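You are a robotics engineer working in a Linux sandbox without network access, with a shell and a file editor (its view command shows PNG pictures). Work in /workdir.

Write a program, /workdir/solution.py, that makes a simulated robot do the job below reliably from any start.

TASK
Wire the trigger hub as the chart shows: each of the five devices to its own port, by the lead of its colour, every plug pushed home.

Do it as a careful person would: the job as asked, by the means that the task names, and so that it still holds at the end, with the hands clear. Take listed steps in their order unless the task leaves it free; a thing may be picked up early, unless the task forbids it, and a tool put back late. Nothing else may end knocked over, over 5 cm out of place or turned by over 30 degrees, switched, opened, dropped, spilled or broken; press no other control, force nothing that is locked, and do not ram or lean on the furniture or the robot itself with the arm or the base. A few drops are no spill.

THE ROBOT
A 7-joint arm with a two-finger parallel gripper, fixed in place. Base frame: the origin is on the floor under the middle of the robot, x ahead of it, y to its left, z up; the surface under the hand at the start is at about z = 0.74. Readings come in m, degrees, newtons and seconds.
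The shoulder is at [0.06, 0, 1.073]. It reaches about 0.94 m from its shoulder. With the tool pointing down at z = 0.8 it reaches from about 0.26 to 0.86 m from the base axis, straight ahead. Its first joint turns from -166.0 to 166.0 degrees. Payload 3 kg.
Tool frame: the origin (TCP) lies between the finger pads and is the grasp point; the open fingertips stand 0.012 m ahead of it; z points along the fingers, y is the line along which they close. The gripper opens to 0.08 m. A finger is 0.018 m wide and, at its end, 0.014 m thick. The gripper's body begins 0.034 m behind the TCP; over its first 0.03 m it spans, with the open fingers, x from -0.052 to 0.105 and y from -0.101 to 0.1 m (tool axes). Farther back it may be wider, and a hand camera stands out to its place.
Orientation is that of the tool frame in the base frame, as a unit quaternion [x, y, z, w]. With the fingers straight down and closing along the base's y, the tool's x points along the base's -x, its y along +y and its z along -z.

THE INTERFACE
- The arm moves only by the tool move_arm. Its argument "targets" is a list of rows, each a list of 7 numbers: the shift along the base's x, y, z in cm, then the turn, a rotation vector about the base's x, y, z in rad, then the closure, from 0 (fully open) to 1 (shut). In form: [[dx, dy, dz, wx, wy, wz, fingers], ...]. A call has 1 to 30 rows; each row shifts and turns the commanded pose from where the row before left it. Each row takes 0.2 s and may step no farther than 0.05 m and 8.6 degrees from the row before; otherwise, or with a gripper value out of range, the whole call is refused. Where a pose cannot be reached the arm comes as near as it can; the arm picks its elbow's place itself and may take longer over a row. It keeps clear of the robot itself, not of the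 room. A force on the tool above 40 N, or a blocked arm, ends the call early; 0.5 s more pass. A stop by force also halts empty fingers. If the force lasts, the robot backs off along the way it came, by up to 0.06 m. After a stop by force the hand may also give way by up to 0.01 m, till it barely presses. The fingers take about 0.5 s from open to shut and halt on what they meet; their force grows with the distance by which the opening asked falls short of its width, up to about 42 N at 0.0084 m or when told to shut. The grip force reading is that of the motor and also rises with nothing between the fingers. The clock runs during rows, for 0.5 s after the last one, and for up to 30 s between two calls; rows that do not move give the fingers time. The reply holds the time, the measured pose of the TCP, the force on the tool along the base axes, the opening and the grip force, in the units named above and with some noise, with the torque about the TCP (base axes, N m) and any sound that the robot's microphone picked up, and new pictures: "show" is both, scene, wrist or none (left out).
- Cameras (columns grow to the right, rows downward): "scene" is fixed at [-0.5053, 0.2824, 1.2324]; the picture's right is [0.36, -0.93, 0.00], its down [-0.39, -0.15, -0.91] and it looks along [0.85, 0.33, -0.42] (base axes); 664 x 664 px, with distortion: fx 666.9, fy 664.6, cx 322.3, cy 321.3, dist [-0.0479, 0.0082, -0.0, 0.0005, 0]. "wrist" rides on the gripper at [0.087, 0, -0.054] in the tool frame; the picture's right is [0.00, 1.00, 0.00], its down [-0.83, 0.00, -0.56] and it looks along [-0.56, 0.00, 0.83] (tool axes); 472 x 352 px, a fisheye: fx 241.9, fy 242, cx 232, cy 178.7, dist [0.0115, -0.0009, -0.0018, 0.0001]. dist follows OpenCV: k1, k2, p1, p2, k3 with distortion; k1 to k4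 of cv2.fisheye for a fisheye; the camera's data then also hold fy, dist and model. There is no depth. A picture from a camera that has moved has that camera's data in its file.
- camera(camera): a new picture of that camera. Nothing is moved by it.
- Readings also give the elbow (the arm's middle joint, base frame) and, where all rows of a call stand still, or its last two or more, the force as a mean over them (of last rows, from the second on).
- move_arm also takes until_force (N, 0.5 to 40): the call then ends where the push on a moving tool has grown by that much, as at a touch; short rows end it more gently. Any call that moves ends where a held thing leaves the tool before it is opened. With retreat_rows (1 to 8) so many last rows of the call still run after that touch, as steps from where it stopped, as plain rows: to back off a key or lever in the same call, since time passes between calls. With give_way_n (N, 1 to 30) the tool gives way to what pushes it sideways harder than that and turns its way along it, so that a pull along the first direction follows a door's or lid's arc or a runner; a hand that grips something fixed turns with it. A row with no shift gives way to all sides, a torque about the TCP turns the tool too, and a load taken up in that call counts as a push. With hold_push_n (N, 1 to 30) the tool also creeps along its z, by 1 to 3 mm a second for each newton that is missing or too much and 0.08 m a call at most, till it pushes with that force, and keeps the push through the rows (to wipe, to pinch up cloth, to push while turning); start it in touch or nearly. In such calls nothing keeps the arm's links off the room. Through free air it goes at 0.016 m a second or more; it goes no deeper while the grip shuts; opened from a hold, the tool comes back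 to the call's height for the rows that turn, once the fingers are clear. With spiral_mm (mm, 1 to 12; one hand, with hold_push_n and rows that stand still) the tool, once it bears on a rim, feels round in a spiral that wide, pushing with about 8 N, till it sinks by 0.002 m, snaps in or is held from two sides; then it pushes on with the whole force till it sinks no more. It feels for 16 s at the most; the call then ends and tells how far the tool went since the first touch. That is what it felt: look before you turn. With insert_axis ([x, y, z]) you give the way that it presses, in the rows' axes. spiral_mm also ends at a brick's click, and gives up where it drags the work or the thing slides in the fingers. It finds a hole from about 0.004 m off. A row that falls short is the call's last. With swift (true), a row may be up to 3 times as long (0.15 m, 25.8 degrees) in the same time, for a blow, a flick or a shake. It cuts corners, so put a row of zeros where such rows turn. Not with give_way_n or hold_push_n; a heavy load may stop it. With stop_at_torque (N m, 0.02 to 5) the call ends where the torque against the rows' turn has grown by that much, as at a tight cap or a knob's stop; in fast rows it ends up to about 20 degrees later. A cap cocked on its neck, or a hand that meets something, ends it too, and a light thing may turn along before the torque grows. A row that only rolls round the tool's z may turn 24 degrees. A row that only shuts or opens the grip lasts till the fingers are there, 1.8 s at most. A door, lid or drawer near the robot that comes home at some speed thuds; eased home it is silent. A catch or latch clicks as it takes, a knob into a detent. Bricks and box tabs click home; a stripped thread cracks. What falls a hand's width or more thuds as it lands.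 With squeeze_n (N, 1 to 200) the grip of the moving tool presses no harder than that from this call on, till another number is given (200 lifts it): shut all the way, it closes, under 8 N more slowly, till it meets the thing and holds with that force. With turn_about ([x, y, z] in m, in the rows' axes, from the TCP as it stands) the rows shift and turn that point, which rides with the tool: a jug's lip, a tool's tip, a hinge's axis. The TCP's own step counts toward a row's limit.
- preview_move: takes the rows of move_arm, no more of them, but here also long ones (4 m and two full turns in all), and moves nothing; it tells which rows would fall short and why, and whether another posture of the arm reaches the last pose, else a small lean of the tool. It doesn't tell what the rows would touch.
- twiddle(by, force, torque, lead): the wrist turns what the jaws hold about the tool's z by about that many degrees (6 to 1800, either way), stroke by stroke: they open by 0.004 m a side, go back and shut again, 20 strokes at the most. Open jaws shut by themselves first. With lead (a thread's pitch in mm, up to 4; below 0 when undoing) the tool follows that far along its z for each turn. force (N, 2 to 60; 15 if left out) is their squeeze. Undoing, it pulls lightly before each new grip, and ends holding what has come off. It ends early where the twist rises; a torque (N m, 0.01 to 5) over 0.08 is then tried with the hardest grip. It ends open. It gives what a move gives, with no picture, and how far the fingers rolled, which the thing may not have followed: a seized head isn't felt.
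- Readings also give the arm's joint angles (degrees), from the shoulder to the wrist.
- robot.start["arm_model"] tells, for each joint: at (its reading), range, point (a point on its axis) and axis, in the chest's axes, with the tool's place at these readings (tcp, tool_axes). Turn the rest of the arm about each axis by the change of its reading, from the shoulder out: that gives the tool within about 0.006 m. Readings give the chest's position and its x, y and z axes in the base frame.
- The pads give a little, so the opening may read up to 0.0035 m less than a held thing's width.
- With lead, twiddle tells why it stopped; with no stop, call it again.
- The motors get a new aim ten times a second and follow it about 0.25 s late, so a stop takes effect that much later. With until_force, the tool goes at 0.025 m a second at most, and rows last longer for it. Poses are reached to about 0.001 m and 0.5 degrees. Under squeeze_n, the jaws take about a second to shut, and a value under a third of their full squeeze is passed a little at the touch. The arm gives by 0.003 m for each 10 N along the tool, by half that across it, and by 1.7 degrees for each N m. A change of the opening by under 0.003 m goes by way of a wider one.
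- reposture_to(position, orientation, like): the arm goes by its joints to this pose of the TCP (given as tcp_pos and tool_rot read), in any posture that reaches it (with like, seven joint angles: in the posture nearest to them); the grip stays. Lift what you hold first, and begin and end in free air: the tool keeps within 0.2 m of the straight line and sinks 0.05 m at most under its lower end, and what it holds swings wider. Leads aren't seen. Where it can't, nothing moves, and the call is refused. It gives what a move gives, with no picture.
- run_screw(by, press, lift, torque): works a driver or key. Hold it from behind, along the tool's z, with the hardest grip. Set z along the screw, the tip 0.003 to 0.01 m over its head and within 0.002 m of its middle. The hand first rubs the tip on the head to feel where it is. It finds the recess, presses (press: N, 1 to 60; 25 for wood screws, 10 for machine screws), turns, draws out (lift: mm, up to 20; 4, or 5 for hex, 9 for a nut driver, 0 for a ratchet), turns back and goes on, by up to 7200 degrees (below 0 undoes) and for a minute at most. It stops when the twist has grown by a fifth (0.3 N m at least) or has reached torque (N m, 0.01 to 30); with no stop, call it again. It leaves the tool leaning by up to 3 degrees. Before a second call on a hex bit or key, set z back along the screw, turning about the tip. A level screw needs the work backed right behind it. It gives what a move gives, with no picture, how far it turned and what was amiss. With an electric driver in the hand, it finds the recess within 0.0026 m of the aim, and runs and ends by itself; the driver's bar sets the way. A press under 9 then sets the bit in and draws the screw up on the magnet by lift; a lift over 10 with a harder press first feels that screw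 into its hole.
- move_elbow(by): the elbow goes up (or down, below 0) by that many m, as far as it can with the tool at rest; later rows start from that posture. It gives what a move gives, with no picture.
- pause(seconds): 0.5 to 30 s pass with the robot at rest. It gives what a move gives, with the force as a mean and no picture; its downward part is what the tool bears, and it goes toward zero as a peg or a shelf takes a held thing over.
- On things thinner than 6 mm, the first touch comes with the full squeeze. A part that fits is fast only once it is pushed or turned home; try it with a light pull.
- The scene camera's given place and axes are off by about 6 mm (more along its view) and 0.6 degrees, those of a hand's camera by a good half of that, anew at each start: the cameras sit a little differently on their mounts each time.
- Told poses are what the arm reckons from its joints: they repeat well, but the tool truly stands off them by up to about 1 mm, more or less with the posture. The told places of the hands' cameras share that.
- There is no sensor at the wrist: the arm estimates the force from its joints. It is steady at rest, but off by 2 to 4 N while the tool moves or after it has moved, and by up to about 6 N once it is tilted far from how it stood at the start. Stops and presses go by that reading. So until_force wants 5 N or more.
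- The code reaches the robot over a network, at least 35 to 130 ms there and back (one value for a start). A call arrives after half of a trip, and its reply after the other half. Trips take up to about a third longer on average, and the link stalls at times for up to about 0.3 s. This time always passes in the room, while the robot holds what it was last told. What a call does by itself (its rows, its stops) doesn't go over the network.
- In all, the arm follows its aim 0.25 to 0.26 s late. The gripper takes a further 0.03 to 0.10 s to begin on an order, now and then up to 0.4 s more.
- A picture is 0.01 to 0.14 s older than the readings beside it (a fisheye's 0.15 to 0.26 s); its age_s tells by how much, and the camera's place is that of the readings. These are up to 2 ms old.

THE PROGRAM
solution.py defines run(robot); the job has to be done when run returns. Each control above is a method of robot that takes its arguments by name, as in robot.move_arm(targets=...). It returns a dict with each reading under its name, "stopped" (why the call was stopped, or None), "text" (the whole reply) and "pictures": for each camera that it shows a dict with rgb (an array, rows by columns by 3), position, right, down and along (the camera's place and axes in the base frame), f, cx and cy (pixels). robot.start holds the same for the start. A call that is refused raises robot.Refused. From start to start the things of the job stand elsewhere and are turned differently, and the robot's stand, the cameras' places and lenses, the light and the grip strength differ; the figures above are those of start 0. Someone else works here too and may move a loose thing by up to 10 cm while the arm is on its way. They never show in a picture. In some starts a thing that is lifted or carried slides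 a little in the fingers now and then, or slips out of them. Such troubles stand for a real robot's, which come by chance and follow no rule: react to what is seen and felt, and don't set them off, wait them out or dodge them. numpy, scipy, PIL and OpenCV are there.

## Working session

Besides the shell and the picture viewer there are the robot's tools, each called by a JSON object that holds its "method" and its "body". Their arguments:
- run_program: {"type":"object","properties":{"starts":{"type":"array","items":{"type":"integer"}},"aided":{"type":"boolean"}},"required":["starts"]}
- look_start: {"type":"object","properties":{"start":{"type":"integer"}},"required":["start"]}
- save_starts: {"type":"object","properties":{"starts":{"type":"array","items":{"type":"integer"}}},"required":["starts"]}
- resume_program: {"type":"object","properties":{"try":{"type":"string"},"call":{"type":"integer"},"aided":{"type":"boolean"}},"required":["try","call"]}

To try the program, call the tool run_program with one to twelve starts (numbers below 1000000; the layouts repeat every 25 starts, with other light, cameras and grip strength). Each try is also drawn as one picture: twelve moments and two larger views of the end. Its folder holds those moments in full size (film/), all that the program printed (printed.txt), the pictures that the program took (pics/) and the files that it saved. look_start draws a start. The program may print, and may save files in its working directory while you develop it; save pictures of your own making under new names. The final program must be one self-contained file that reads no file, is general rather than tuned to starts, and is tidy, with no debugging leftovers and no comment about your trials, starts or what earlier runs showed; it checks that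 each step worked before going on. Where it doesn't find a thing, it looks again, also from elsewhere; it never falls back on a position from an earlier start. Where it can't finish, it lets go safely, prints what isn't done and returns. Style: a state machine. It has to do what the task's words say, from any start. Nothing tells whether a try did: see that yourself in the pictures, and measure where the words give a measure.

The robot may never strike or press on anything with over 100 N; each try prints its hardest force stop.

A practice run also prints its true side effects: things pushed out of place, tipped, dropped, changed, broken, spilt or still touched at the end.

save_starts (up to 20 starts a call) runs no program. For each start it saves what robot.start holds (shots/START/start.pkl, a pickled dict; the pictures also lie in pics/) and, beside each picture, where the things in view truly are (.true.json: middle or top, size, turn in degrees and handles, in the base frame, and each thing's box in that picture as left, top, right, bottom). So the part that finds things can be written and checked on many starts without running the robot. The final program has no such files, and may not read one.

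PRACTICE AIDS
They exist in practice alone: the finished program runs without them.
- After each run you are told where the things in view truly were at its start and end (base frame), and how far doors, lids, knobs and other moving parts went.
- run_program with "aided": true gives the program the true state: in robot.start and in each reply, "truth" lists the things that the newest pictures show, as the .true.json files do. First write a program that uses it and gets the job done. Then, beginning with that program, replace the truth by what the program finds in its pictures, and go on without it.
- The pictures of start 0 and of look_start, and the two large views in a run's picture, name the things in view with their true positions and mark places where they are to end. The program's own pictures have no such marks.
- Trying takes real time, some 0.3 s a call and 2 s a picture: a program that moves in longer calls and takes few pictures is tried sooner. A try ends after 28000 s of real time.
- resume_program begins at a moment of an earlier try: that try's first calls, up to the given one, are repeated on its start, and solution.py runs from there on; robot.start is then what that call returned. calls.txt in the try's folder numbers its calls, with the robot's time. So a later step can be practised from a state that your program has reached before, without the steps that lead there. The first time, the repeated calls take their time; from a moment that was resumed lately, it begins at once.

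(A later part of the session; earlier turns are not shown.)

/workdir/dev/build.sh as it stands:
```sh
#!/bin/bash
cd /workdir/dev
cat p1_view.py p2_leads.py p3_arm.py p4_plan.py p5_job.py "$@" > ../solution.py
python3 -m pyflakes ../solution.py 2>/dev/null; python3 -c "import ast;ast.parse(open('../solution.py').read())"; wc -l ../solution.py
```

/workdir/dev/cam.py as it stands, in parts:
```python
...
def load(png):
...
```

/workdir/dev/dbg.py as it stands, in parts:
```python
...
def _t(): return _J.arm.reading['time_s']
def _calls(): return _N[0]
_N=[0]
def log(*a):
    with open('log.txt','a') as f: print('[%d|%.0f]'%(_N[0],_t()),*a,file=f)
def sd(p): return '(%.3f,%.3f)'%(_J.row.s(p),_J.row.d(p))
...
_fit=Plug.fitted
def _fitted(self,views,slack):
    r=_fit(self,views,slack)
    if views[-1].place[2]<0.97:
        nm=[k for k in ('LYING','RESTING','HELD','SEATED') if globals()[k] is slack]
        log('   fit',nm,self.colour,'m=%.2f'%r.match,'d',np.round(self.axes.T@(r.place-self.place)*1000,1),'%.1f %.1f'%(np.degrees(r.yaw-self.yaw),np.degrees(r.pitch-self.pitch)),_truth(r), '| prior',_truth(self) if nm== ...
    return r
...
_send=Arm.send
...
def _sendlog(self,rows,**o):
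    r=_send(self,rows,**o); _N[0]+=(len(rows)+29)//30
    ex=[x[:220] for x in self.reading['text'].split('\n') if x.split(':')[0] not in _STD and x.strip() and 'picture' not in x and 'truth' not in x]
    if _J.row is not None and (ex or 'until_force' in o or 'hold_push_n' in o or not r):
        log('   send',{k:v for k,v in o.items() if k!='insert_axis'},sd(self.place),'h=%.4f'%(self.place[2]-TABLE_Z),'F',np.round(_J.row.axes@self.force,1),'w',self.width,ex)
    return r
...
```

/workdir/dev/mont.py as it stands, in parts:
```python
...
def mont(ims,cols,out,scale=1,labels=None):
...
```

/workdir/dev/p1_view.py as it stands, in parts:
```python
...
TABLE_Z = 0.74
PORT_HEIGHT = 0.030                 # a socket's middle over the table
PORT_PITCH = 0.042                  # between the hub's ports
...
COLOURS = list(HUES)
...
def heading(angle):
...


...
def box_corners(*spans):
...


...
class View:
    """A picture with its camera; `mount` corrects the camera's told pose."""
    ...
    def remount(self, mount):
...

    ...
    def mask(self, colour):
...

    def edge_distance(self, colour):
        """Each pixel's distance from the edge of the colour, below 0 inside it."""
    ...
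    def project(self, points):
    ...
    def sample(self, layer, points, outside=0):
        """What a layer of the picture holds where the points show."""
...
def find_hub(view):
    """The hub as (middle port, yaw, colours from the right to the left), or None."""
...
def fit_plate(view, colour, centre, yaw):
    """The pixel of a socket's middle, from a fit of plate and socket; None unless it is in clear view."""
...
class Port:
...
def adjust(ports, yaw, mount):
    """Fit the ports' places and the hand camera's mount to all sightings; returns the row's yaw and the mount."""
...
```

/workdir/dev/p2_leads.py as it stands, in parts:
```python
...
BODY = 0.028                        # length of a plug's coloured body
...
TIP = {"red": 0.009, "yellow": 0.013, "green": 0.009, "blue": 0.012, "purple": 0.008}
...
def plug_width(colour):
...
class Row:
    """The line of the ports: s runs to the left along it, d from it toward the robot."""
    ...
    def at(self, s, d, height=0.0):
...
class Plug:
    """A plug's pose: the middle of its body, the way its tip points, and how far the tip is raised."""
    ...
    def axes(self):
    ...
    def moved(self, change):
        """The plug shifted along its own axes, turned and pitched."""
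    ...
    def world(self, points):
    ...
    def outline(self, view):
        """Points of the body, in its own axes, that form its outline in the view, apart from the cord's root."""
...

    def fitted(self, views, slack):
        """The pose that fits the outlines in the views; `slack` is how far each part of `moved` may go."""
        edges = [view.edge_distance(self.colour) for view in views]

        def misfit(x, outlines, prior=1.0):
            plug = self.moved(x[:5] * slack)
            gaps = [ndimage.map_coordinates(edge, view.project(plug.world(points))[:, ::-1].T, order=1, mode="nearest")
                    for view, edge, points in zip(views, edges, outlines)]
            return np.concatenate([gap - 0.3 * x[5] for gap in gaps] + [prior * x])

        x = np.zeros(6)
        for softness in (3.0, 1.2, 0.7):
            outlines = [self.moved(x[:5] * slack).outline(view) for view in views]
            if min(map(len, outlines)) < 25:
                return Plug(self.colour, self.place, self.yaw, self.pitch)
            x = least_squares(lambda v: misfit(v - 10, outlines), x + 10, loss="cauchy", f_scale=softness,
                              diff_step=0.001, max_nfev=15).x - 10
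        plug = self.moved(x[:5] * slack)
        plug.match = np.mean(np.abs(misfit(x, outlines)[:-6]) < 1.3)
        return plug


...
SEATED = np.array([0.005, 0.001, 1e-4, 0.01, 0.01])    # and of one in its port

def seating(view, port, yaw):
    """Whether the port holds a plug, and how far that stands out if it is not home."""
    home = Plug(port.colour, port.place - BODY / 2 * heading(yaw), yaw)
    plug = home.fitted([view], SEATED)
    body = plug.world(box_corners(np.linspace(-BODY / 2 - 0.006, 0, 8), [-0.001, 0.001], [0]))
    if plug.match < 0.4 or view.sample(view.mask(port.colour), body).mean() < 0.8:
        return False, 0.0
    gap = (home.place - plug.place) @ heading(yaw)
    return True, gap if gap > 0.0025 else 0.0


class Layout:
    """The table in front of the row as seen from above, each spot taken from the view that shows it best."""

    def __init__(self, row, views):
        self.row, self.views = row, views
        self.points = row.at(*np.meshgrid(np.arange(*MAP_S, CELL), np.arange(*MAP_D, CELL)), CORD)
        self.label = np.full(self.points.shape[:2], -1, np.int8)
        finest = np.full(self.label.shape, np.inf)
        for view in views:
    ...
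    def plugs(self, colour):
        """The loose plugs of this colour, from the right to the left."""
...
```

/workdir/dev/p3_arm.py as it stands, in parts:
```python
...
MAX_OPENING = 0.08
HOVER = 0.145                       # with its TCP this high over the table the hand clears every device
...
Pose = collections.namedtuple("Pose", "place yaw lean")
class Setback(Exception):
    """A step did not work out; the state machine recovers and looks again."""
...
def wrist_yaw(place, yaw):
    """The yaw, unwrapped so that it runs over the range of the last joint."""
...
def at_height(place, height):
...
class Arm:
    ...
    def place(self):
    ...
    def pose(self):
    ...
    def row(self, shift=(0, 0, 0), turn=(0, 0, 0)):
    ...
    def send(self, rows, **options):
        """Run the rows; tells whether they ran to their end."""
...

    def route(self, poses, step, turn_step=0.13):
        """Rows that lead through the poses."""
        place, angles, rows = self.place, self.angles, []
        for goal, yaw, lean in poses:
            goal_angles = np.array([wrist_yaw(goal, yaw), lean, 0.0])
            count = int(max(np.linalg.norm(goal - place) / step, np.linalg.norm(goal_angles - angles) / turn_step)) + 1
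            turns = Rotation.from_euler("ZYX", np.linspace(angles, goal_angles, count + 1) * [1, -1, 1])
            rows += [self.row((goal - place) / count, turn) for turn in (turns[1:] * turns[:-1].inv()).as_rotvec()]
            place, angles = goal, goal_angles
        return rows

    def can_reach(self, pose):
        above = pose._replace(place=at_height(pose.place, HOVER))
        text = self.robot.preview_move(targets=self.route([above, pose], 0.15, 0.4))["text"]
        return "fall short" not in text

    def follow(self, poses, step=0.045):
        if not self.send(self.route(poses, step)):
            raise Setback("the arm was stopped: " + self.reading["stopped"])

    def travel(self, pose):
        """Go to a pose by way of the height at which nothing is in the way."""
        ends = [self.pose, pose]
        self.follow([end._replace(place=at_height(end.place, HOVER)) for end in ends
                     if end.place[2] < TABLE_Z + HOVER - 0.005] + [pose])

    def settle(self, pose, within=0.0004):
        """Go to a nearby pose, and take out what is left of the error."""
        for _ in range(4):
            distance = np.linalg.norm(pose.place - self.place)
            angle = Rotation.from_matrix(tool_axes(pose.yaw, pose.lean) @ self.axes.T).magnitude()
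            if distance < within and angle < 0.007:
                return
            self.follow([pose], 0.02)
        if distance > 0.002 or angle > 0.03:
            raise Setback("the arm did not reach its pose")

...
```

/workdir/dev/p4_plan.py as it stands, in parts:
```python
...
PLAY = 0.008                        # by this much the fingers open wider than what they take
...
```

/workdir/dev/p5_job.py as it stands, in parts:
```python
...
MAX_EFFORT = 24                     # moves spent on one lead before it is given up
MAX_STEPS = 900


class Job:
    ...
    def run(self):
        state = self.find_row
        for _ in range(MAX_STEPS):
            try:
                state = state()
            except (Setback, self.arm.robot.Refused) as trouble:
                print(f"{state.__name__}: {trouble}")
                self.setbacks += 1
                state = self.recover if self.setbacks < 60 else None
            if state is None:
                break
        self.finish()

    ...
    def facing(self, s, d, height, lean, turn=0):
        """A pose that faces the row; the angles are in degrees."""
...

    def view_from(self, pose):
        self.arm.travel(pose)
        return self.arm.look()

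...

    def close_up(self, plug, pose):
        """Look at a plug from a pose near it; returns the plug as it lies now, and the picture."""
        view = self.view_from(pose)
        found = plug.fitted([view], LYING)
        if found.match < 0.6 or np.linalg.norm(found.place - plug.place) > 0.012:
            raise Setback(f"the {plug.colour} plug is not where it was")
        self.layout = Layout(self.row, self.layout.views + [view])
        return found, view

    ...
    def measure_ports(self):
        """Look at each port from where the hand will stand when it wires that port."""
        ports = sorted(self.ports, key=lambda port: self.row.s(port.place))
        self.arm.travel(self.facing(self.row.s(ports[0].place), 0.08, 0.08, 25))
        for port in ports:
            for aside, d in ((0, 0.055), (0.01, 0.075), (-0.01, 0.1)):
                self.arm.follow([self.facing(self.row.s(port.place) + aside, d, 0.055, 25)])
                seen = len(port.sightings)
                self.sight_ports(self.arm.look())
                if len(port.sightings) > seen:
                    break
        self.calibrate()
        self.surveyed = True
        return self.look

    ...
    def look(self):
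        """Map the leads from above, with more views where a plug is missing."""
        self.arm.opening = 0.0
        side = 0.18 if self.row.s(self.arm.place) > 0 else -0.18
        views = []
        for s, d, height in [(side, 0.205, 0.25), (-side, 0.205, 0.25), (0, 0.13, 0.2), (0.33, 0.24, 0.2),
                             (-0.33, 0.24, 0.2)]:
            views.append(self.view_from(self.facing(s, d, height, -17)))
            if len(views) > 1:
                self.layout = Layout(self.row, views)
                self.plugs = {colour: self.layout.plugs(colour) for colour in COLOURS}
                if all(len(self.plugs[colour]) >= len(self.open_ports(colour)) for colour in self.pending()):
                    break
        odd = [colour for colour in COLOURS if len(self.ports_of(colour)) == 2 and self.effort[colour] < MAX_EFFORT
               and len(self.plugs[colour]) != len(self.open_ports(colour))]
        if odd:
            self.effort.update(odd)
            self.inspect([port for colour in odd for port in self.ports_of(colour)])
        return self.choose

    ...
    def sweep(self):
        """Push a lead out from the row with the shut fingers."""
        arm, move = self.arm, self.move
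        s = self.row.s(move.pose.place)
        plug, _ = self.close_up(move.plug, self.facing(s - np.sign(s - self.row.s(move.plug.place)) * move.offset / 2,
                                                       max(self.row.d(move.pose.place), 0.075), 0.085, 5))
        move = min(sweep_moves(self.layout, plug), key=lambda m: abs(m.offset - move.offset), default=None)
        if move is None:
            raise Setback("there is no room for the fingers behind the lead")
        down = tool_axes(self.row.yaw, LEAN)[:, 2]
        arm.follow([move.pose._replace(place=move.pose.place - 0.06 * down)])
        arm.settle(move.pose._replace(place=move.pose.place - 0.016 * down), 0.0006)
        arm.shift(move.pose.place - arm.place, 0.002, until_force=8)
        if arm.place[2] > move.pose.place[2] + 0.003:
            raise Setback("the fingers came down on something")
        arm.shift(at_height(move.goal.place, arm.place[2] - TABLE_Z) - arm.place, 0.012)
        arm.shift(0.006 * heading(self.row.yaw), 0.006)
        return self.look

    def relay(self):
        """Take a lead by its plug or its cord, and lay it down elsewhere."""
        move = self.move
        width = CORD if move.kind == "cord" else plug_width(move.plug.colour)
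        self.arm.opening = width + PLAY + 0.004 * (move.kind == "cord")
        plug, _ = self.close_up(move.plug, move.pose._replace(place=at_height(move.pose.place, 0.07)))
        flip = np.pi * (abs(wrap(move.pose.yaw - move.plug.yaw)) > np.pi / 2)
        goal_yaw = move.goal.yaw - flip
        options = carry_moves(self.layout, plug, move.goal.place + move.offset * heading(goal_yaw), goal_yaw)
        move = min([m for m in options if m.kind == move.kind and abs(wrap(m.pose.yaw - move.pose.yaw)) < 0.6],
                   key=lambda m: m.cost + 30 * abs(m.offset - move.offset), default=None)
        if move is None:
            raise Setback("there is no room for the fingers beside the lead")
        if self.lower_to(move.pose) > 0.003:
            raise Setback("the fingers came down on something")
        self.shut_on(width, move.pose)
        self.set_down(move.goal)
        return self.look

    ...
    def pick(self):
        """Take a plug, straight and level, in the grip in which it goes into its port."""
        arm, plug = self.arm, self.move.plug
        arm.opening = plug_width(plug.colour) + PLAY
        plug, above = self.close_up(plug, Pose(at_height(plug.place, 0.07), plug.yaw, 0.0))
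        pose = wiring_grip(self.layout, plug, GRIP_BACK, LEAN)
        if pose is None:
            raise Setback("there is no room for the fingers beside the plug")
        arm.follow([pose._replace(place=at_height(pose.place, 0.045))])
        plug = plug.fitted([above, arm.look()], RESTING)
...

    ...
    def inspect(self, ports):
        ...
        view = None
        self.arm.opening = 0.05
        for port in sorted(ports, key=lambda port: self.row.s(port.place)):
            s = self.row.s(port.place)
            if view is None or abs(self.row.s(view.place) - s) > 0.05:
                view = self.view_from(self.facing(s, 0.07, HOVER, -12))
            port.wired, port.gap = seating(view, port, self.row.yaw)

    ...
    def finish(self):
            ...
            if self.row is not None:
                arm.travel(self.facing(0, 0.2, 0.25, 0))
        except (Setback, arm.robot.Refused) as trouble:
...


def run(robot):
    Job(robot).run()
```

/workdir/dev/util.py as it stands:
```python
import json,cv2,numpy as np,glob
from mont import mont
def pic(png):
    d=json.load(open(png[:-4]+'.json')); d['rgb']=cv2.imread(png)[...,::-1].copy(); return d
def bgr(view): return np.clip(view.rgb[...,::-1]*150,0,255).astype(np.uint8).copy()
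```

View /workdir/tmp/m.png

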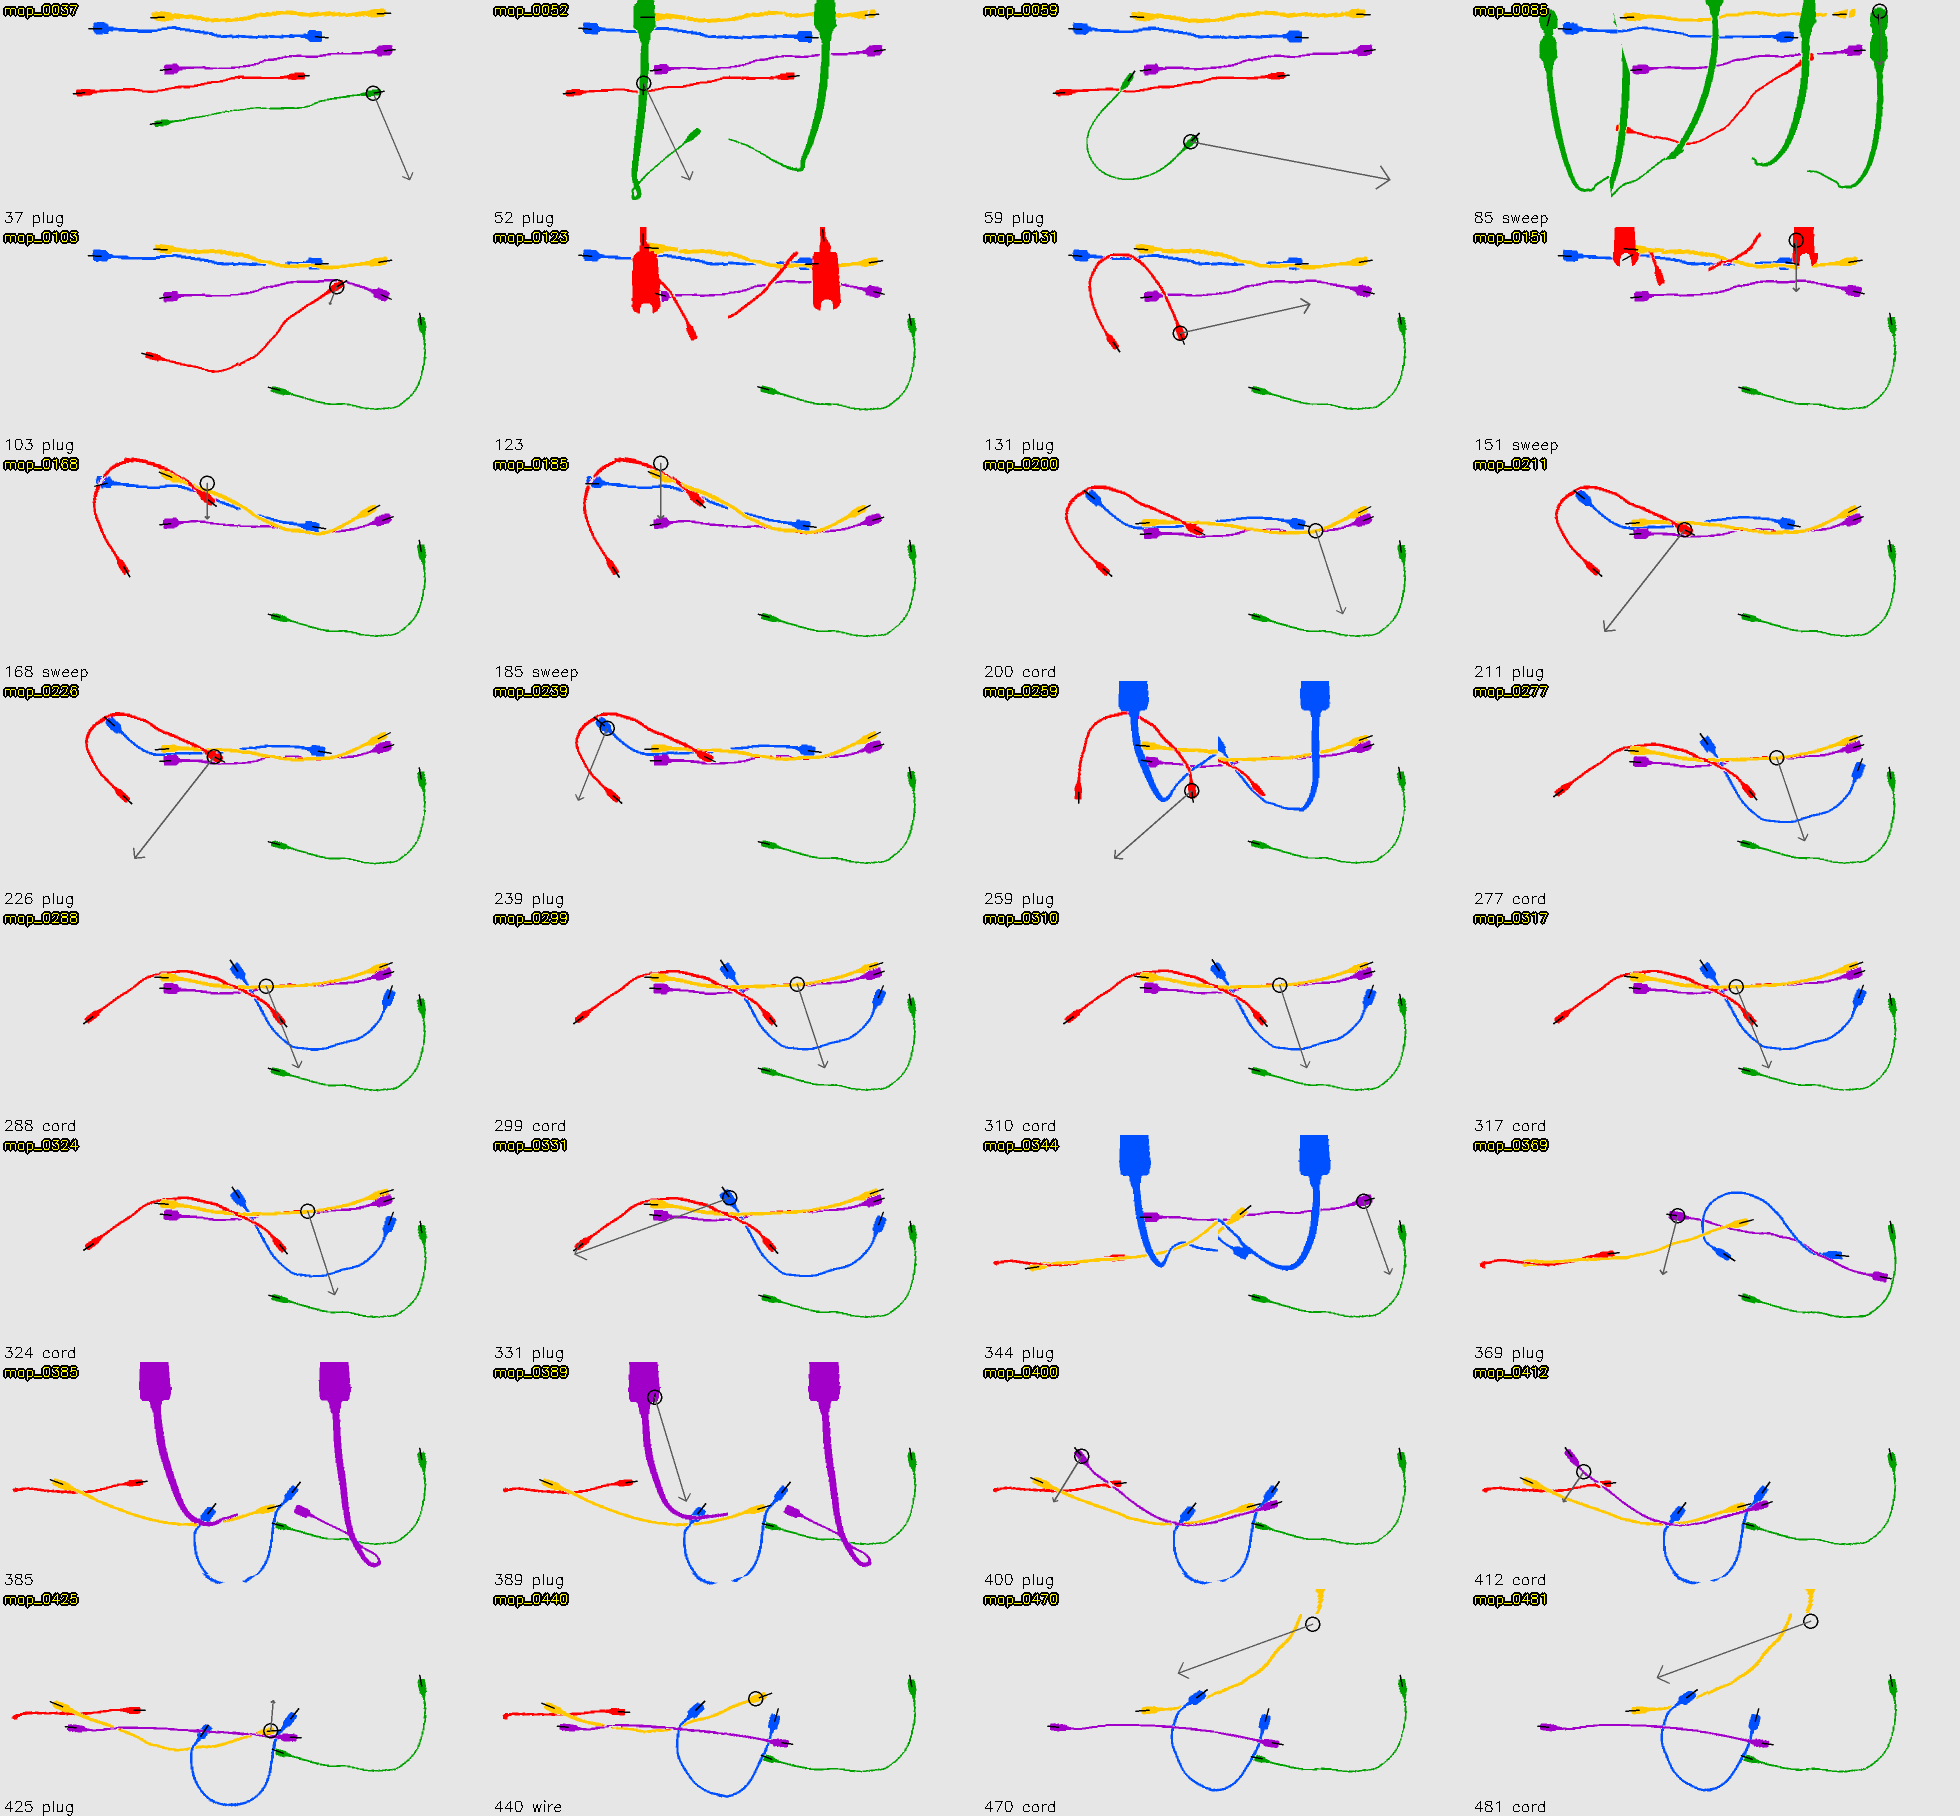

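```bash
cd /workdir/dev; ls ../runs/007_start1/pics | grep png | head -24 | tr '\n' ' '; head -45 ../runs/007_start1/calls.txt | tail -12; cat > t6.py <<'E'
import sys
exec(open('p1_view.py').read()+open('p2_leads.py').read())
from util import *
def truth(st):
    T=[t for t in json.load(open(f'../shots/{st}/pics/000_scene.true.json'))['things'] if 'plug' in t['name']]
    o=[]
    for t in T:
        c=t['name'].split()[0]; y=np.radians(t['yaw']+90)
        o.append((c,np.array(t['centre'])+(0.0195-TIP[c]/2-0.014)*heading(y),y,t['tilt']))
    return o
for run,st in (('006_start0',0),('006_start1',1),('006_start7',7),('007_start1',1),('007_start7',7)):
    fs=sorted(glob.glob(f'../runs/{run}/pics/*_wrist.png'),key=lambda f:int(f.split('/')[-1].split('_')[0]))[1:19]
    V=[View(pic(f)) for f in fs]
    hub,yaw,order=find_hub(V[0]); row=Row(hub,yaw)
    ports=[Port(c,True,row.at((i-2)*PORT_PITCH,0,0.031)) for i,c in enumerate(order)]
    def sight(vs,ps):
        for v in vs:
            for p in ps:
                px=fit_plate(v,p.colour,p.place,yaw)
                if px is not None: p.sightings.append((v,px))
    sight(V[:4],ports); yaw,mount=adjust(ports,yaw,np.zeros(6)); row=Row(ports[2].place,yaw)
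    for v in V: v.remount(mount)
    ports+=[Port(c,False,row.at(s,0,0.03)) for c,s in dict(blue=.29,red=.185,yellow=-.17,green=-.245,purple=-.325).items()]
    sight(V[6:16],ports)
    for H in (0.030,0.032,0.034):
        PORT_HEIGHT=H
        yaw,mount=adjust(ports,yaw,mount); row=Row(ports[2].place,yaw)
        for v in V: v.remount(mount)
        res=np.concatenate([v.project(p.place)-px for p in ports for v,px in p.sightings])
        L=Layout(row,V[4:6] if run<'007' else V[16:18]); T=truth(st); E=[]
        for c in COLOURS:
            for p in L.plugs(c):
                t=min([t for t in T if t[0]==c],key=lambda t:np.linalg.norm(t[1]-p.place)); E.append(row.axes@(p.place-t[1])*1000)
        print(run,H,np.round(mount[:3]*1000,1),np.round(np.degrees(mount[3:]),2),'z',round(ports[2].place[2],4),'rms',res.std().round(3),'err s,d',np.mean(E,0)[:2].round(1),np.std(E,0)[:2].round(1),row.origin.round(4))
    PORT_HEIGHT=0.030
E
python3 t6.py
```

```text
000_scene.png 000_wrist.png 003_wrist.png 005_wrist.png 008_wrist.png 010_wrist.png 013_wrist.png 015_wrist.png 019_wrist.png 021_wrist.png 024_wrist.png 026_wrist.png 028_wrist.png 031_wrist.png 033_wrist.png 035_wrist.png 038_wrist.png 040_wrist.png 043_wrist.png 045_wrist.png 048_wrist.png 062_wrist.png 064_wrist.png 067_wrist.png 34 48.3 s move_arm
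35 49.1 s move_arm
36 51.3 s move_arm
37 52.0 s move_arm
38 55.9 s move_arm
39 56.6 s move_arm
40 58.0 s move_arm
41 58.8 s move_arm
42 59.5 s move_arm
43 61.5 s move_arm
44 62.6 s move_arm
45 65.6 s move_arm
006_start0 0.03 [ 1.5 -1.   2.2] [ 0.26 -0.19  0.17] z 0.77 rms 0.301 err s,d [0.9 1.8] [1.3 0.5] [0.234  0.7293 0.74  ]
006_start0 0.032 [1.5 0.9 1. ] [ 0.14 -0.18  0.16] z 0.772 rms 0.294 err s,d [0.8 0.3] [1.3 0.4] [0.234  0.7295 0.74  ]
006_start0 0.034 [ 1.5  2.9 -0.2] [ 0.03 -0.17  0.14] z 0.774 rms 0.338 err s,d [ 0.7 -1.1] [1.3 0.6] [0.2341 0.7298 0.74  ]
006_start1 0.03 [ 3.3 -1.2  4. ] [-0.17 -0.19 -0.34] z 0.77 rms 0.35 err s,d [0.6 1. ] [1.  0.7] [ 0.6801 -0.1348  0.74  ]
006_start1 0.032 [3.2 0.7 2.7] [-0.29 -0.18 -0.36] z 0.772 rms 0.322 err s,d [ 0.4 -0.4] [0.9 0.6] [ 0.6803 -0.1349  0.74  ]
006_start1 0.034 [3.1 2.6 1.4] [-0.42 -0.18 -0.37] z 0.774 rms 0.349 err s,d [ 0.3 -1.6] [1.  0.6] [ 0.6804 -0.135   0.74  ]
006_start7 0.03 [-0.   0.5  5.2] [ 0.03 -0.37 -0.17] z 0.77 rms 0.289 err s,d [-1.3  2.4] [1.6 0.7] [0.0364 0.7281 0.74  ]
006_start7 0.032 [-0.   2.4  4. ] [-0.07 -0.35 -0.2 ] z 0.772 rms 0.328 err s,d [-1.4  1. ] [1.4 0.6] [0.0365 0.7283 0.74  ]
006_start7 0.034 [0.  4.2 2.7] [-0.17 -0.33 -0.23] z 0.774 rms 0.409 err s,d [-1.5 -0.3] [1.3 0.7] [0.0365 0.7285 0.74  ]
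007_start1 0.03 [ 2.8 -1.3  4. ] [-0.14 -0.19 -0.31] z 0.77 rms 0.168 err s,d [0.1 0.2] [1.2 0.3] [ 0.6803 -0.1352  0.74  ]
007_start1 0.032 [2.7 0.8 2.8] [-0.3  -0.2  -0.31] z 0.772 rms 0.169 err s,d [-0.  -1.1] [1.  0.4] [ 0.6803 -0.1354  0.74  ]
007_start1 0.034 [2.5 2.9 1.6] [-0.47 -0.2  -0.31] z 0.774 rms 0.248 err s,d [-0.2 -2.4] [1.  0.6] [ 0.6803 -0.1355  0.74  ]
007_start7 0.03 [0.2 0.3 4.9] [-0.02 -0.39 -0.16] z 0.77 rms 0.252 err s,d [-1.1  3.1] [2.6 1. ] [0.0362 0.7275 0.74  ]
007_start7 0.032 [0.3 2.3 3.7] [-0.16 -0.37 -0.17] z 0.772 rms 0.315 err s,d [-1.1  1.7] [2.5 0.8] [0.0361 0.7276 0.74  ]
007_start7 0.034 [0.4 4.4 2.6] [-0.3  -0.36 -0.18] z 0.774 rms 0.408 err s,d [-1.1  0.4] [2.5 0.8] [0.0361 0.7276 0.74  ]
```

```bash
cd /workdir/dev; python3 - <<'E'
def sub(f,*pairs):
    s=open(f).read()
    for a,b in pairs:
        assert s.count(a)==1,(f,a,s.count(a))
        s=s.replace(a,b)
    open(f,'w').write(s)
open('sub.py','w').write('''def sub(f,*pairs):
    s=open(f).read()
    for a,b in pairs:
        assert s.count(a)==1,(f,a,s.count(a))
        s=s.replace(a,b)
    open(f,'w').write(s)
def between(f,a,b,new):
    s=open(f).read(); i=s.index(a); j=s.index(b,i) if b else len(s)
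    open(f,'w').write(s[:i]+new+s[j:])
''')
from sub import between
sub('p1_view.py',("PORT_HEIGHT = 0.030  ","PORT_HEIGHT = 0.0315 "))
between('p2_leads.py','    def fitted(self','LYING =','''    def fitted(self, views, slack, up_to=BODY):
        """The pose that fits the body's outline, from its back `up_to` so far; `slack` says how free each change is."""
        edges = [view.edge_distance(self.colour) for view in views]

        def gaps(x, outlines):
            plug = self.moved(x[:5] * slack)
            return np.concatenate([ndimage.map_coordinates(edge, view.project(plug.world(points)).T[::-1], order=1)
                                   for view, edge, points in zip(views, edges, outlines)]) - 0.3 * x[5]

        def misfit(x, outlines, softness):
            gap = gaps(x, outlines)
            return np.append(np.sign(gap) * softness * np.sqrt(np.log1p((gap / softness) ** 2)), x)

        x, probes = np.zeros(6), 0.01 * np.eye(6)
        for softness in (3.0, 1.2, 0.7):
            outlines = [self.moved(x[:5] * slack).outline(view) for view in views]
            outlines = [points[points[:, 0] <= up_to - BODY / 2 + 1e-6] for points in outlines]
            if min(map(len, outlines)) < 15:
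                return Plug(self.colour, self.place, self.yaw, self.pitch)
            x = least_squares(misfit, x, lambda v, *args: np.transpose(
                [misfit(v + probe, *args) - misfit(v - probe, *args) for probe in probes]) / 0.02,
                args=(outlines, softness), max_nfev=12).x
        plug = self.moved(x[:5] * slack)
        plug.match = np.mean(np.abs(gaps(x, outlines)) < 1.3)
        return plug


''')
between('p2_leads.py','def seating','class Layout','''def seating(view, port, yaw):
    """Whether the port holds a plug, and how far that stands out if it is not home."""
    home = Plug(port.colour, port.place - BODY / 2 * heading(yaw), yaw)
    starts = [home.moved([-gap, 0, 0, 0, 0]) for gap in np.linspace(0, TIP[port.colour], 3)]
    plug = max((start.fitted([view], SEATED, up_to=0.016) for start in starts), key=lambda plug: plug.match)
    gap, aside, _ = home.axes.T @ (home.place - plug.place)
    body = plug.world(box_corners(np.linspace(-BODY / 2 + 0.002, 0.002, 8), [-0.004, 0, 0.004], [0]))
    if (plug.match < 0.6 or abs(aside) > 0.003 or not -0.003 < gap < TIP[port.colour] + 0.002
            or view.sample(view.mask(port.colour), body).mean() < 0.85):
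        return False, 0.0
    return True, gap if gap > 0.0025 else 0.0


''')
between('p3_arm.py','    def route(self','    def settle(self','''    def route(self, poses, step, turn_step=0.13):
        """For each pose, the rows that lead on to it."""
        place, angles, legs = self.place, self.angles, []
        for goal, yaw, lean in poses:
            goal_angles = np.array([wrist_yaw(goal, yaw), lean, 0.0])
            count = int(max(np.linalg.norm(goal - place) / step, np.linalg.norm(goal_angles - angles) / turn_step)) + 1
            turns = Rotation.from_euler("ZYX", np.linspace(angles, goal_angles, count + 1) * [1, -1, 1])
            legs.append([self.row((goal - place) / count, turn) for turn in (turns[1:] * turns[:-1].inv()).as_rotvec()])
            place, angles = goal, goal_angles
        return legs

    def can_reach(self, pose):
        above = pose._replace(place=at_height(pose.place, HOVER))
        return "fall short" not in self.robot.preview_move(targets=sum(self.route([above, pose], 0.15, 0.4), []))["text"]

    def drive(self, rows):
        if not self.send(rows):
            raise Setback("the arm was stopped: " + self.reading["stopped"])

    def follow(self, poses, step=0.045):
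        self.drive(sum(self.route(poses, step), []))

    def travel(self, pose, opening):
        """Go to a pose by way of the height at which nothing is in the way; the fingers are set up there."""
        poses = [end._replace(place=at_height(end.place, max(end.place[2] - TABLE_Z, HOVER))) for end in (self.pose, pose)]
        rise = self.route(poses[:1], 0.045)[0]
        self.opening = opening
        self.drive(rise + sum(self.route(poses + [pose], 0.045)[1:], []))

''')
sub('p5_job.py',
("""    def view_from(self, pose):
        self.arm.travel(pose)""","""    def view_from(self, pose, opening=MAX_OPENING):
        self.arm.travel(pose, opening)"""),
("def close_up(self, plug, pose):","def close_up(self, plug, pose, opening):"),
("        view = self.view_from(pose)\n","        view = self.view_from(pose, opening)\n"),
("0.08, 0.08, 25))","0.08, 0.08, 25), MAX_OPENING)"),
("        self.arm.opening = 0.0\n        side","        side"),
("self.facing(s, d, height, -17)))","self.facing(s, d, height, -17), 0.0))"),
("0.075), 0.085, 5))","0.075), 0.085, 5), 0.0)"),
("""        self.arm.opening = width + PLAY + 0.004 * (move.kind == "cord")
        plug, _ = self.close_up(move.plug, move.pose._replace(place=at_height(move.pose.place, 0.07)))""",
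"""        opening = width + PLAY + 0.004 * (move.kind == "cord")
        plug, _ = self.close_up(move.plug, move.pose._replace(place=at_height(move.pose.place, 0.07)), opening)"""),
("""        arm.opening = plug_width(plug.colour) + PLAY
        plug, above = self.close_up(plug, Pose(at_height(plug.place, 0.07), plug.yaw, 0.0))""",
"""        plug, above = self.close_up(plug, Pose(at_height(plug.place, 0.07), plug.yaw, 0.0), plug_width(plug.colour) + PLAY)"""),
("        self.arm.opening = 0.05\n",""),
("0.07, HOVER, -12))","0.07, HOVER, -12), 0.0)"),
("self.facing(0, 0.2, 0.25, 0))","self.facing(0, 0.2, 0.25, 0), MAX_OPENING)"),
("self.setbacks < 60","self.setbacks < MAX_SETBACKS"),
("MAX_STEPS = 900\n","MAX_SETBACKS = 60\nMAX_STEPS = 900\n"),
)
sub('dbg.py',
("def _fitted(self,views,slack):\n    r=_fit(self,views,slack)","def _fitted(self,views,slack,**k):\n    r=_fit(self,views,slack,**k)"),
("if views[-1].place[2]<0.97:","if views[-1].place[2]<0.97 and (slack is not SEATED or r.match>0.6):"),
("def _calls(): return _N[0]\n","MAX_SETBACKS=8; MAX_EFFORT=12\n"),
("r=_send(self,rows,**o); _N[0]+=(len(rows)+29)//30","r=_send(self,rows,**o); _N[0]+=(len(rows)+29)//30\n    if 'show' in o: _P.append(_N[0])"),
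("_N=[0]\n","_N=[0]; _P=[]\n"),
("and 'truth' not in x]","and 'truth' not in x and not x.startswith('mean force')]"),
("print('[%d|%.0f]'%(_N[0],_t())","print('[%d|%.0f|p%d]'%(_N[0],_t(),len(_P))"),
("def run(robot):\n    global _J\n","def run(robot):\n    global _J\n    _pm=robot.preview_move\n"),
)
E
cat > pics.py <<'E'
# usage: pics.py run cols scale idx...   (idx = p-number of the log)
import sys,glob,cv2
from mont import mont
def files(run): return sorted(glob.glob(f'/workdir/runs/{run}/pics/*_wrist.png'),key=lambda f:int(f.split('/')[-1].split('_')[0]))
if __name__=='__main__':
    fs=files(sys.argv[1]); idx=[]
    for a in sys.argv[4:]:
        idx+=list(range(int(a.split('-')[0]),int(a.split('-')[-1])+1))
    mont([cv2.imread(fs[i])[::-1,::-1] for i in idx],int(sys.argv[2]),'/workdir/tmp/m.png',float(sys.argv[3]),['p%d %s'%(i,fs[i].split('/')[-1][:-10]) for i in idx])
E
cat > t7.py <<'E'
exec(open('p1_view.py').read()+open('p2_leads.py').read())
from util import *
from pics import files
import time
mount=np.r_[np.array([2.7,0.3,3.1])/1000,np.radians([-0.26,-0.2,-0.31])]
row=Row(np.array([0.6803,-0.1353]),0.0)
S=dict(red=(.084,.185),blue=(.042,.29),yellow=(0,-.17),green=(-.084,-.245),purple=(-.042,-.325))
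for f in files('007_start1')[-12:]:
    v=View(pic(f),mount)
    if abs(v.place[2]-0.955)>0.02: continue
    for c in S:
        for s in S[c]:
            if abs(s-row.s(v.place))<0.055:
                t=time.time(); print(f[-14:],c,s,seating(v,Port(c,True,row.at(s,0,PORT_HEIGHT)),0.0),round(time.time()-t,2))
E
python3 t7.py; python3 t4.py | head -12; ./build.sh dbg.py
```

```text
1014_wrist.png green -0.245 (True, 0.0) 0.06
1016_wrist.png green -0.084 (True, 0.0) 0.06
1016_wrist.png purple -0.042 (False, 0.0) 0.08
1018_wrist.png purple -0.325 (False, 0.0) 0.08
1020_wrist.png green -0.245 (True, 0.0) 0.05
1022_wrist.png yellow -0.17 (True, 0.0) 0.06
1024_wrist.png green -0.084 (True, 0.0) 0.06
1024_wrist.png purple -0.042 (False, 0.0) 0.08
1026_wrist.png blue 0.042 (True, 0.0) 0.06
1026_wrist.png yellow 0 (False, 0.0) 0.08
1026_wrist.png purple -0.042 (False, 0.0) 0.08
1028_wrist.png red 0.084 (False, 0.0) 0.08
1028_wrist.png blue 0.042 (True, 0.0) 0.06
1030_wrist.png red 0.185 (False, 0.0) 0.08
1032_wrist.png blue 0.29 (False, 0.0) 0.08
0 red [-0.7 -1.9  0.5] -179 90 1.0 set()
0 red [1.8 1.9 0.5] -178 90 1.0 set()
0 yellow [-1.4 -1.3  0.5] 2 90 1.0 set()
0 yellow [-0.4  2.7  0.5] 3 90 1.0 set()
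0 green [-2.4 -1.3  0.5] -1 90 1.0 set()
0 green [-0.9  1.9  0.5] -1 90 1.0 set()
0 blue [-2.8 -2.1  0.5] 0 90 1.0 set()
0 blue [-1.1  1.9  0.5] 0 90 1.0 set()
0 purple [-1.7 -1.5  0.5] 1 90 1.0 set()
0 purple [-1.   1.2  0.5] 0 90 1.0 set()
0.12020063400268555 0.2909560203552246
1 red [-1.4 -0.8  0.5] 1 90 1.0 set()
1194 ../solution.py
```

{"method": "run_program", "body": {"starts": [1,3,7,8], "aided": true}}

```text
start 1: the program ran to its end; ended at 653 s after 414 calls; force stops 0; side effects: none; picture: runs/008_start1/film.png
truly, at the start (base frame, m): blue lead middle [0.61, -0.072, 0.743]; blue plug middle [0.617, 0.143, 0.746], turned -2.0 degrees; blue plug middle [0.6, -0.287, 0.746], turned 178.0 degrees; red lead middle [0.506, -0.038, 0.743]; red plug middle [0.49, 0.175, 0.746], turned 4.0 degrees; red plug middle [0.522, -0.251, 0.746], turned -176.0 degrees; yellow lead middle [0.644, -0.196, 0.743]; yellow plug middle [0.647, -0.412, 0.746], turned -179.0 degrees; yellow plug middle [0.641, 0.02, 0.746], turned 1.0 degrees; green lead middle [0.458, -0.19, 0.743]; green plug middle [0.488, -0.402, 0.746], turned -172.0 degrees; green plug middle [0.429, 0.022, 0.746], turned 8.0 degrees; purple lead middle [0.555, -0.211, 0.743]; purple plug middle [0.572, -0.423, 0.746], turned -175.0 degrees; purple plug middle [0.536, 0.002, 0.746], turned 5.0 degrees
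truly, at the end (base frame, m): blue lead middle [0.508, 0.017, 0.75]; blue plug middle [0.441, 0.209, 0.746], turned -3.0 degrees; blue plug middle [0.667, -0.093, 0.772], turned -90.0 degrees; red lead middle [0.361, -0.048, 0.743]; red plug middle [0.359, 0.166, 0.747], turned 3.0 degrees; red plug middle [0.354, -0.262, 0.747], turned 178.0 degrees; yellow lead middle [0.545, -0.164, 0.749]; yellow plug middle [0.668, -0.305, 0.772], turned -90.0 degrees; yellow plug middle [0.513, 0.044, 0.747], turned -2.0 degrees; green lead middle [0.313, -0.251, 0.743]; green plug middle [0.315, -0.465, 0.747], turned 176.0 degrees; green plug middle [0.314, -0.037, 0.747], turned -7.0 degrees; purple lead middle [0.399, -0.273, 0.743]; purple plug middle [0.394, -0.487, 0.746], turned 180.0 degrees; purple plug middle [0.394, -0.06, 0.746], turned 4.0 degrees; wiring chart middle [0.87, -0.188, 0.873], turned -89.0 degrees
sweep: the fingers came down on something
sweep: the fingers came down on something
sweep: the fingers came down on something
sweep: the fingers came down on something
relay: the yellow plug is not where it was
relay: the yellow plug is not where it was
relay: the yellow plug is not where it was
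relay: the blue plug is not where it was
Not wired at both ends: red, yellow, green, blue, purple
time 653.2 effort {'green': 3, 'yellow': 12, 'blue': 11, 'purple': 4, 'red': 3} setbacks 8

start 3: the program ran to its end; ended at 590 s after 368 calls; force stops 0; side effects: none; picture: runs/008_start3/film.png
truly, at the start (base frame, m): blue lead middle [0.248, 0.631, 0.743]; blue plug middle [0.032, 0.636, 0.746], turned 88.0 degrees; blue plug middle [0.463, 0.624, 0.746], turned -92.0 degrees; red lead middle [0.038, 0.563, 0.743]; red plug middle [-0.176, 0.567, 0.746], turned 89.0 degrees; red plug middle [0.251, 0.559, 0.746], turned -91.0 degrees; yellow lead middle [0.309, 0.673, 0.743]; yellow plug middle [0.525, 0.66, 0.746], turned -93.0 degrees; yellow plug middle [0.094, 0.684, 0.746], turned 87.0 degrees; green lead middle [0.344, 0.53, 0.743]; green plug middle [0.557, 0.545, 0.746], turned -86.0 degrees; green plug middle [0.131, 0.516, 0.746], turned 94.0 degrees; purple lead middle [0.235, 0.592, 0.743]; purple plug middle [0.449, 0.586, 0.746], turned -91.0 degrees; purple plug middle [0.022, 0.596, 0.746], turned 89.0 degrees
truly, at the end (base frame, m): blue lead middle [0.031, 0.559, 0.75]; blue plug middle [-0.162, 0.491, 0.746], turned 89.0 degrees; blue plug middle [0.142, 0.718, 0.772], turned 0.0 degrees; red lead middle [0.075, 0.409, 0.743]; red plug middle [-0.139, 0.406, 0.746], turned 90.0 degrees; red plug middle [0.287, 0.408, 0.747], turned -95.0 degrees; yellow lead middle [0.212, 0.595, 0.75]; yellow plug middle [0.355, 0.718, 0.772], turned 0.0 degrees; yellow plug middle [0.005, 0.563, 0.747], turned 87.0 degrees; green lead middle [0.327, 0.37, 0.743]; green plug middle [0.54, 0.367, 0.746], turned -91.0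 degrees; green plug middle [0.114, 0.369, 0.747], turned 95.0 degrees; purple lead middle [0.303, 0.449, 0.743]; purple plug middle [0.516, 0.45, 0.746], turned -92.0 degrees; purple plug middle [0.09, 0.446, 0.746], turned 90.0 degrees; wiring chart middle [0.157, 0.923, 0.873], turned 0.0 degrees
sweep: the fingers came down on something
sweep: the fingers came down on something
sweep: the yellow plug is not where it was
relay: the yellow plug is not where it was
relay: the yellow plug is not where it was
relay: the blue plug is not where it was
relay: the blue plug is not where it was
relay: the blue plug is not where it was
Not wired at both ends: red, yellow, green, blue, purple
time 589.5 effort {'green': 2, 'red': 2, 'purple': 2, 'blue': 12, 'yellow': 12} setbacks 8

start 7: the program ran to its end; ended at 597 s after 359 calls; force stops 0; side effects: none; picture: runs/008_start7/film.png
truly, at the start (base frame, m): blue lead middle [-0.057, 0.663, 0.743]; blue plug middle [-0.27, 0.626, 0.746], turned 100.0 degrees; blue plug middle [0.155, 0.698, 0.746], turned -80.0 degrees; red lead middle [-0.003, 0.556, 0.743]; red plug middle [-0.217, 0.55, 0.746], turned 91.0 degrees; red plug middle [0.211, 0.561, 0.746], turned -89.0 degrees; yellow lead middle [0.131, 0.638, 0.744]; yellow plug middle [0.341, 0.588, 0.746], turned -103.0 degrees; yellow plug middle [-0.079, 0.689, 0.747], turned 77.0 degrees; green lead middle [0.066, 0.478, 0.743]; green plug middle [0.275, 0.524, 0.746], turned -78.0 degrees; green plug middle [-0.143, 0.433, 0.746], turned 102.0 degrees; purple lead middle [0.051, 0.615, 0.744]; purple plug middle [0.265, 0.628, 0.747], turned -90.0 degrees; purple plug middle [-0.161, 0.599, 0.746], turned 92.0 degrees
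truly, at the end (base frame, m): blue lead middle [-0.122, 0.58, 0.749]; blue plug middle [-0.317, 0.579, 0.746], turned 66.0 degrees; blue plug middle [-0.007, 0.717, 0.772], turned 0.0 degrees; red lead middle [-0.052, 0.41, 0.743]; red plug middle [-0.266, 0.406, 0.747], turned 96.0 degrees; red plug middle [0.162, 0.403, 0.746], turned -92.0 degrees; yellow lead middle [0.079, 0.567, 0.749]; yellow plug middle [0.205, 0.718, 0.771], turned 0.0 degrees; yellow plug middle [-0.115, 0.483, 0.747], turned 105.0 degrees; green lead middle [0.155, 0.37, 0.743]; green plug middle [0.368, 0.364, 0.747], turned -95.0 degrees; green plug middle [-0.059, 0.365, 0.747], turned 90.0 degrees; purple lead middle [0.163, 0.445, 0.743]; purple plug middle [0.377, 0.443, 0.746], turned -91.0 degrees; purple plug middle [-0.05, 0.434, 0.746], turned 96.0 degrees; wiring chart middle [0.06, 0.924, 0.873], turned -1.0 degrees
sweep: the fingers came down on something
sweep: the fingers came down on something
sweep: the fingers came down on something
relay: the blue plug is not where it was
relay: the blue plug is not where it was
relay: the blue plug is not where it was
relay: the yellow plug is not where it was
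relay: the yellow plug is not where it was
Not wired at both ends: red, yellow, green, blue, purple
time 596.5 effort {'green': 2, 'red': 2, 'purple': 4, 'yellow': 8, 'blue': 12} setbacks 8

start 8: the program ran to its end; ended at 607 s after 389 calls; force stops 0; side effects: none; picture: runs/008_start8/film.png
truly, at the start (base frame, m): blue lead middle [0.608, 0.034, 0.744]; blue plug middle [0.626, 0.249, 0.746], turned -7.0 degrees; blue plug middle [0.596, -0.182, 0.746], turned 177.0 degrees; red lead middle [0.508, -0.02, 0.743]; red plug middle [0.507, 0.193, 0.746], turned 0.0 degrees; red plug middle [0.508, -0.234, 0.746], turned -180.0 degrees; yellow lead middle [0.586, -0.121, 0.743]; yellow plug middle [0.541, -0.333, 0.746], turned 169.0 degrees; yellow plug middle [0.627, 0.09, 0.746], turned -11.0 degrees; green lead middle [0.431, -0.094, 0.743]; green plug middle [0.435, -0.308, 0.746], turned -179.0 degrees; green plug middle [0.426, 0.12, 0.746], turned 1.0 degrees; purple lead middle [0.563, -0.108, 0.744]; purple plug middle [0.591, -0.32, 0.746], turned -175.0 degrees; purple plug middle [0.53, 0.102, 0.746], turned 8.0 degrees; new element middle [0.555, -0.565, 0.765], turned -90.0 degrees
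truly, at the end (base frame, m): blue lead middle [0.437, 0.056, 0.743]; blue plug middle [0.437, 0.271, 0.746], turned 0.0 degrees; blue plug middle [0.433, -0.159, 0.746], turned 178.0 degrees; red lead middle [0.361, 0.057, 0.743]; red plug middle [0.356, 0.271, 0.747], turned 6.0 degrees; red plug middle [0.354, -0.156, 0.746], turned 179.0 degrees; yellow lead middle [0.542, -0.068, 0.752]; yellow plug middle [0.668, -0.205, 0.772], turned 90.0 degrees; yellow plug middle [0.506, 0.139, 0.747], turned 178.0 degrees; green lead middle [0.321, -0.152, 0.743]; green plug middle [0.316, -0.365, 0.747], turned 173.0 degrees; green plug middle [0.315, 0.062, 0.746], turned 1.0 degrees; purple lead middle [0.397, -0.166, 0.743]; purple plug middle [0.395, -0.378, 0.746], turned -178.0 degrees; purple plug middle [0.388, 0.046, 0.746], turned 2.0 degrees; wiring chart middle [0.874, -0.009, 0.873], turned -91.0 degrees
sweep: the fingers came down on something
sweep: the fingers came down on something
sweep: the fingers came down on something
sweep: the fingers came down on something
sweep: the fingers came down on something
relay: the yellow plug is not where it was
relay: the yellow plug is not where it was
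relay: the yellow plug is not where it was
Not wired at both ends: red, yellow, green, blue, purple
time 606.7 effort {'green': 3, 'yellow': 12, 'blue': 7, 'red': 2, 'purple': 6} setbacks 8
```

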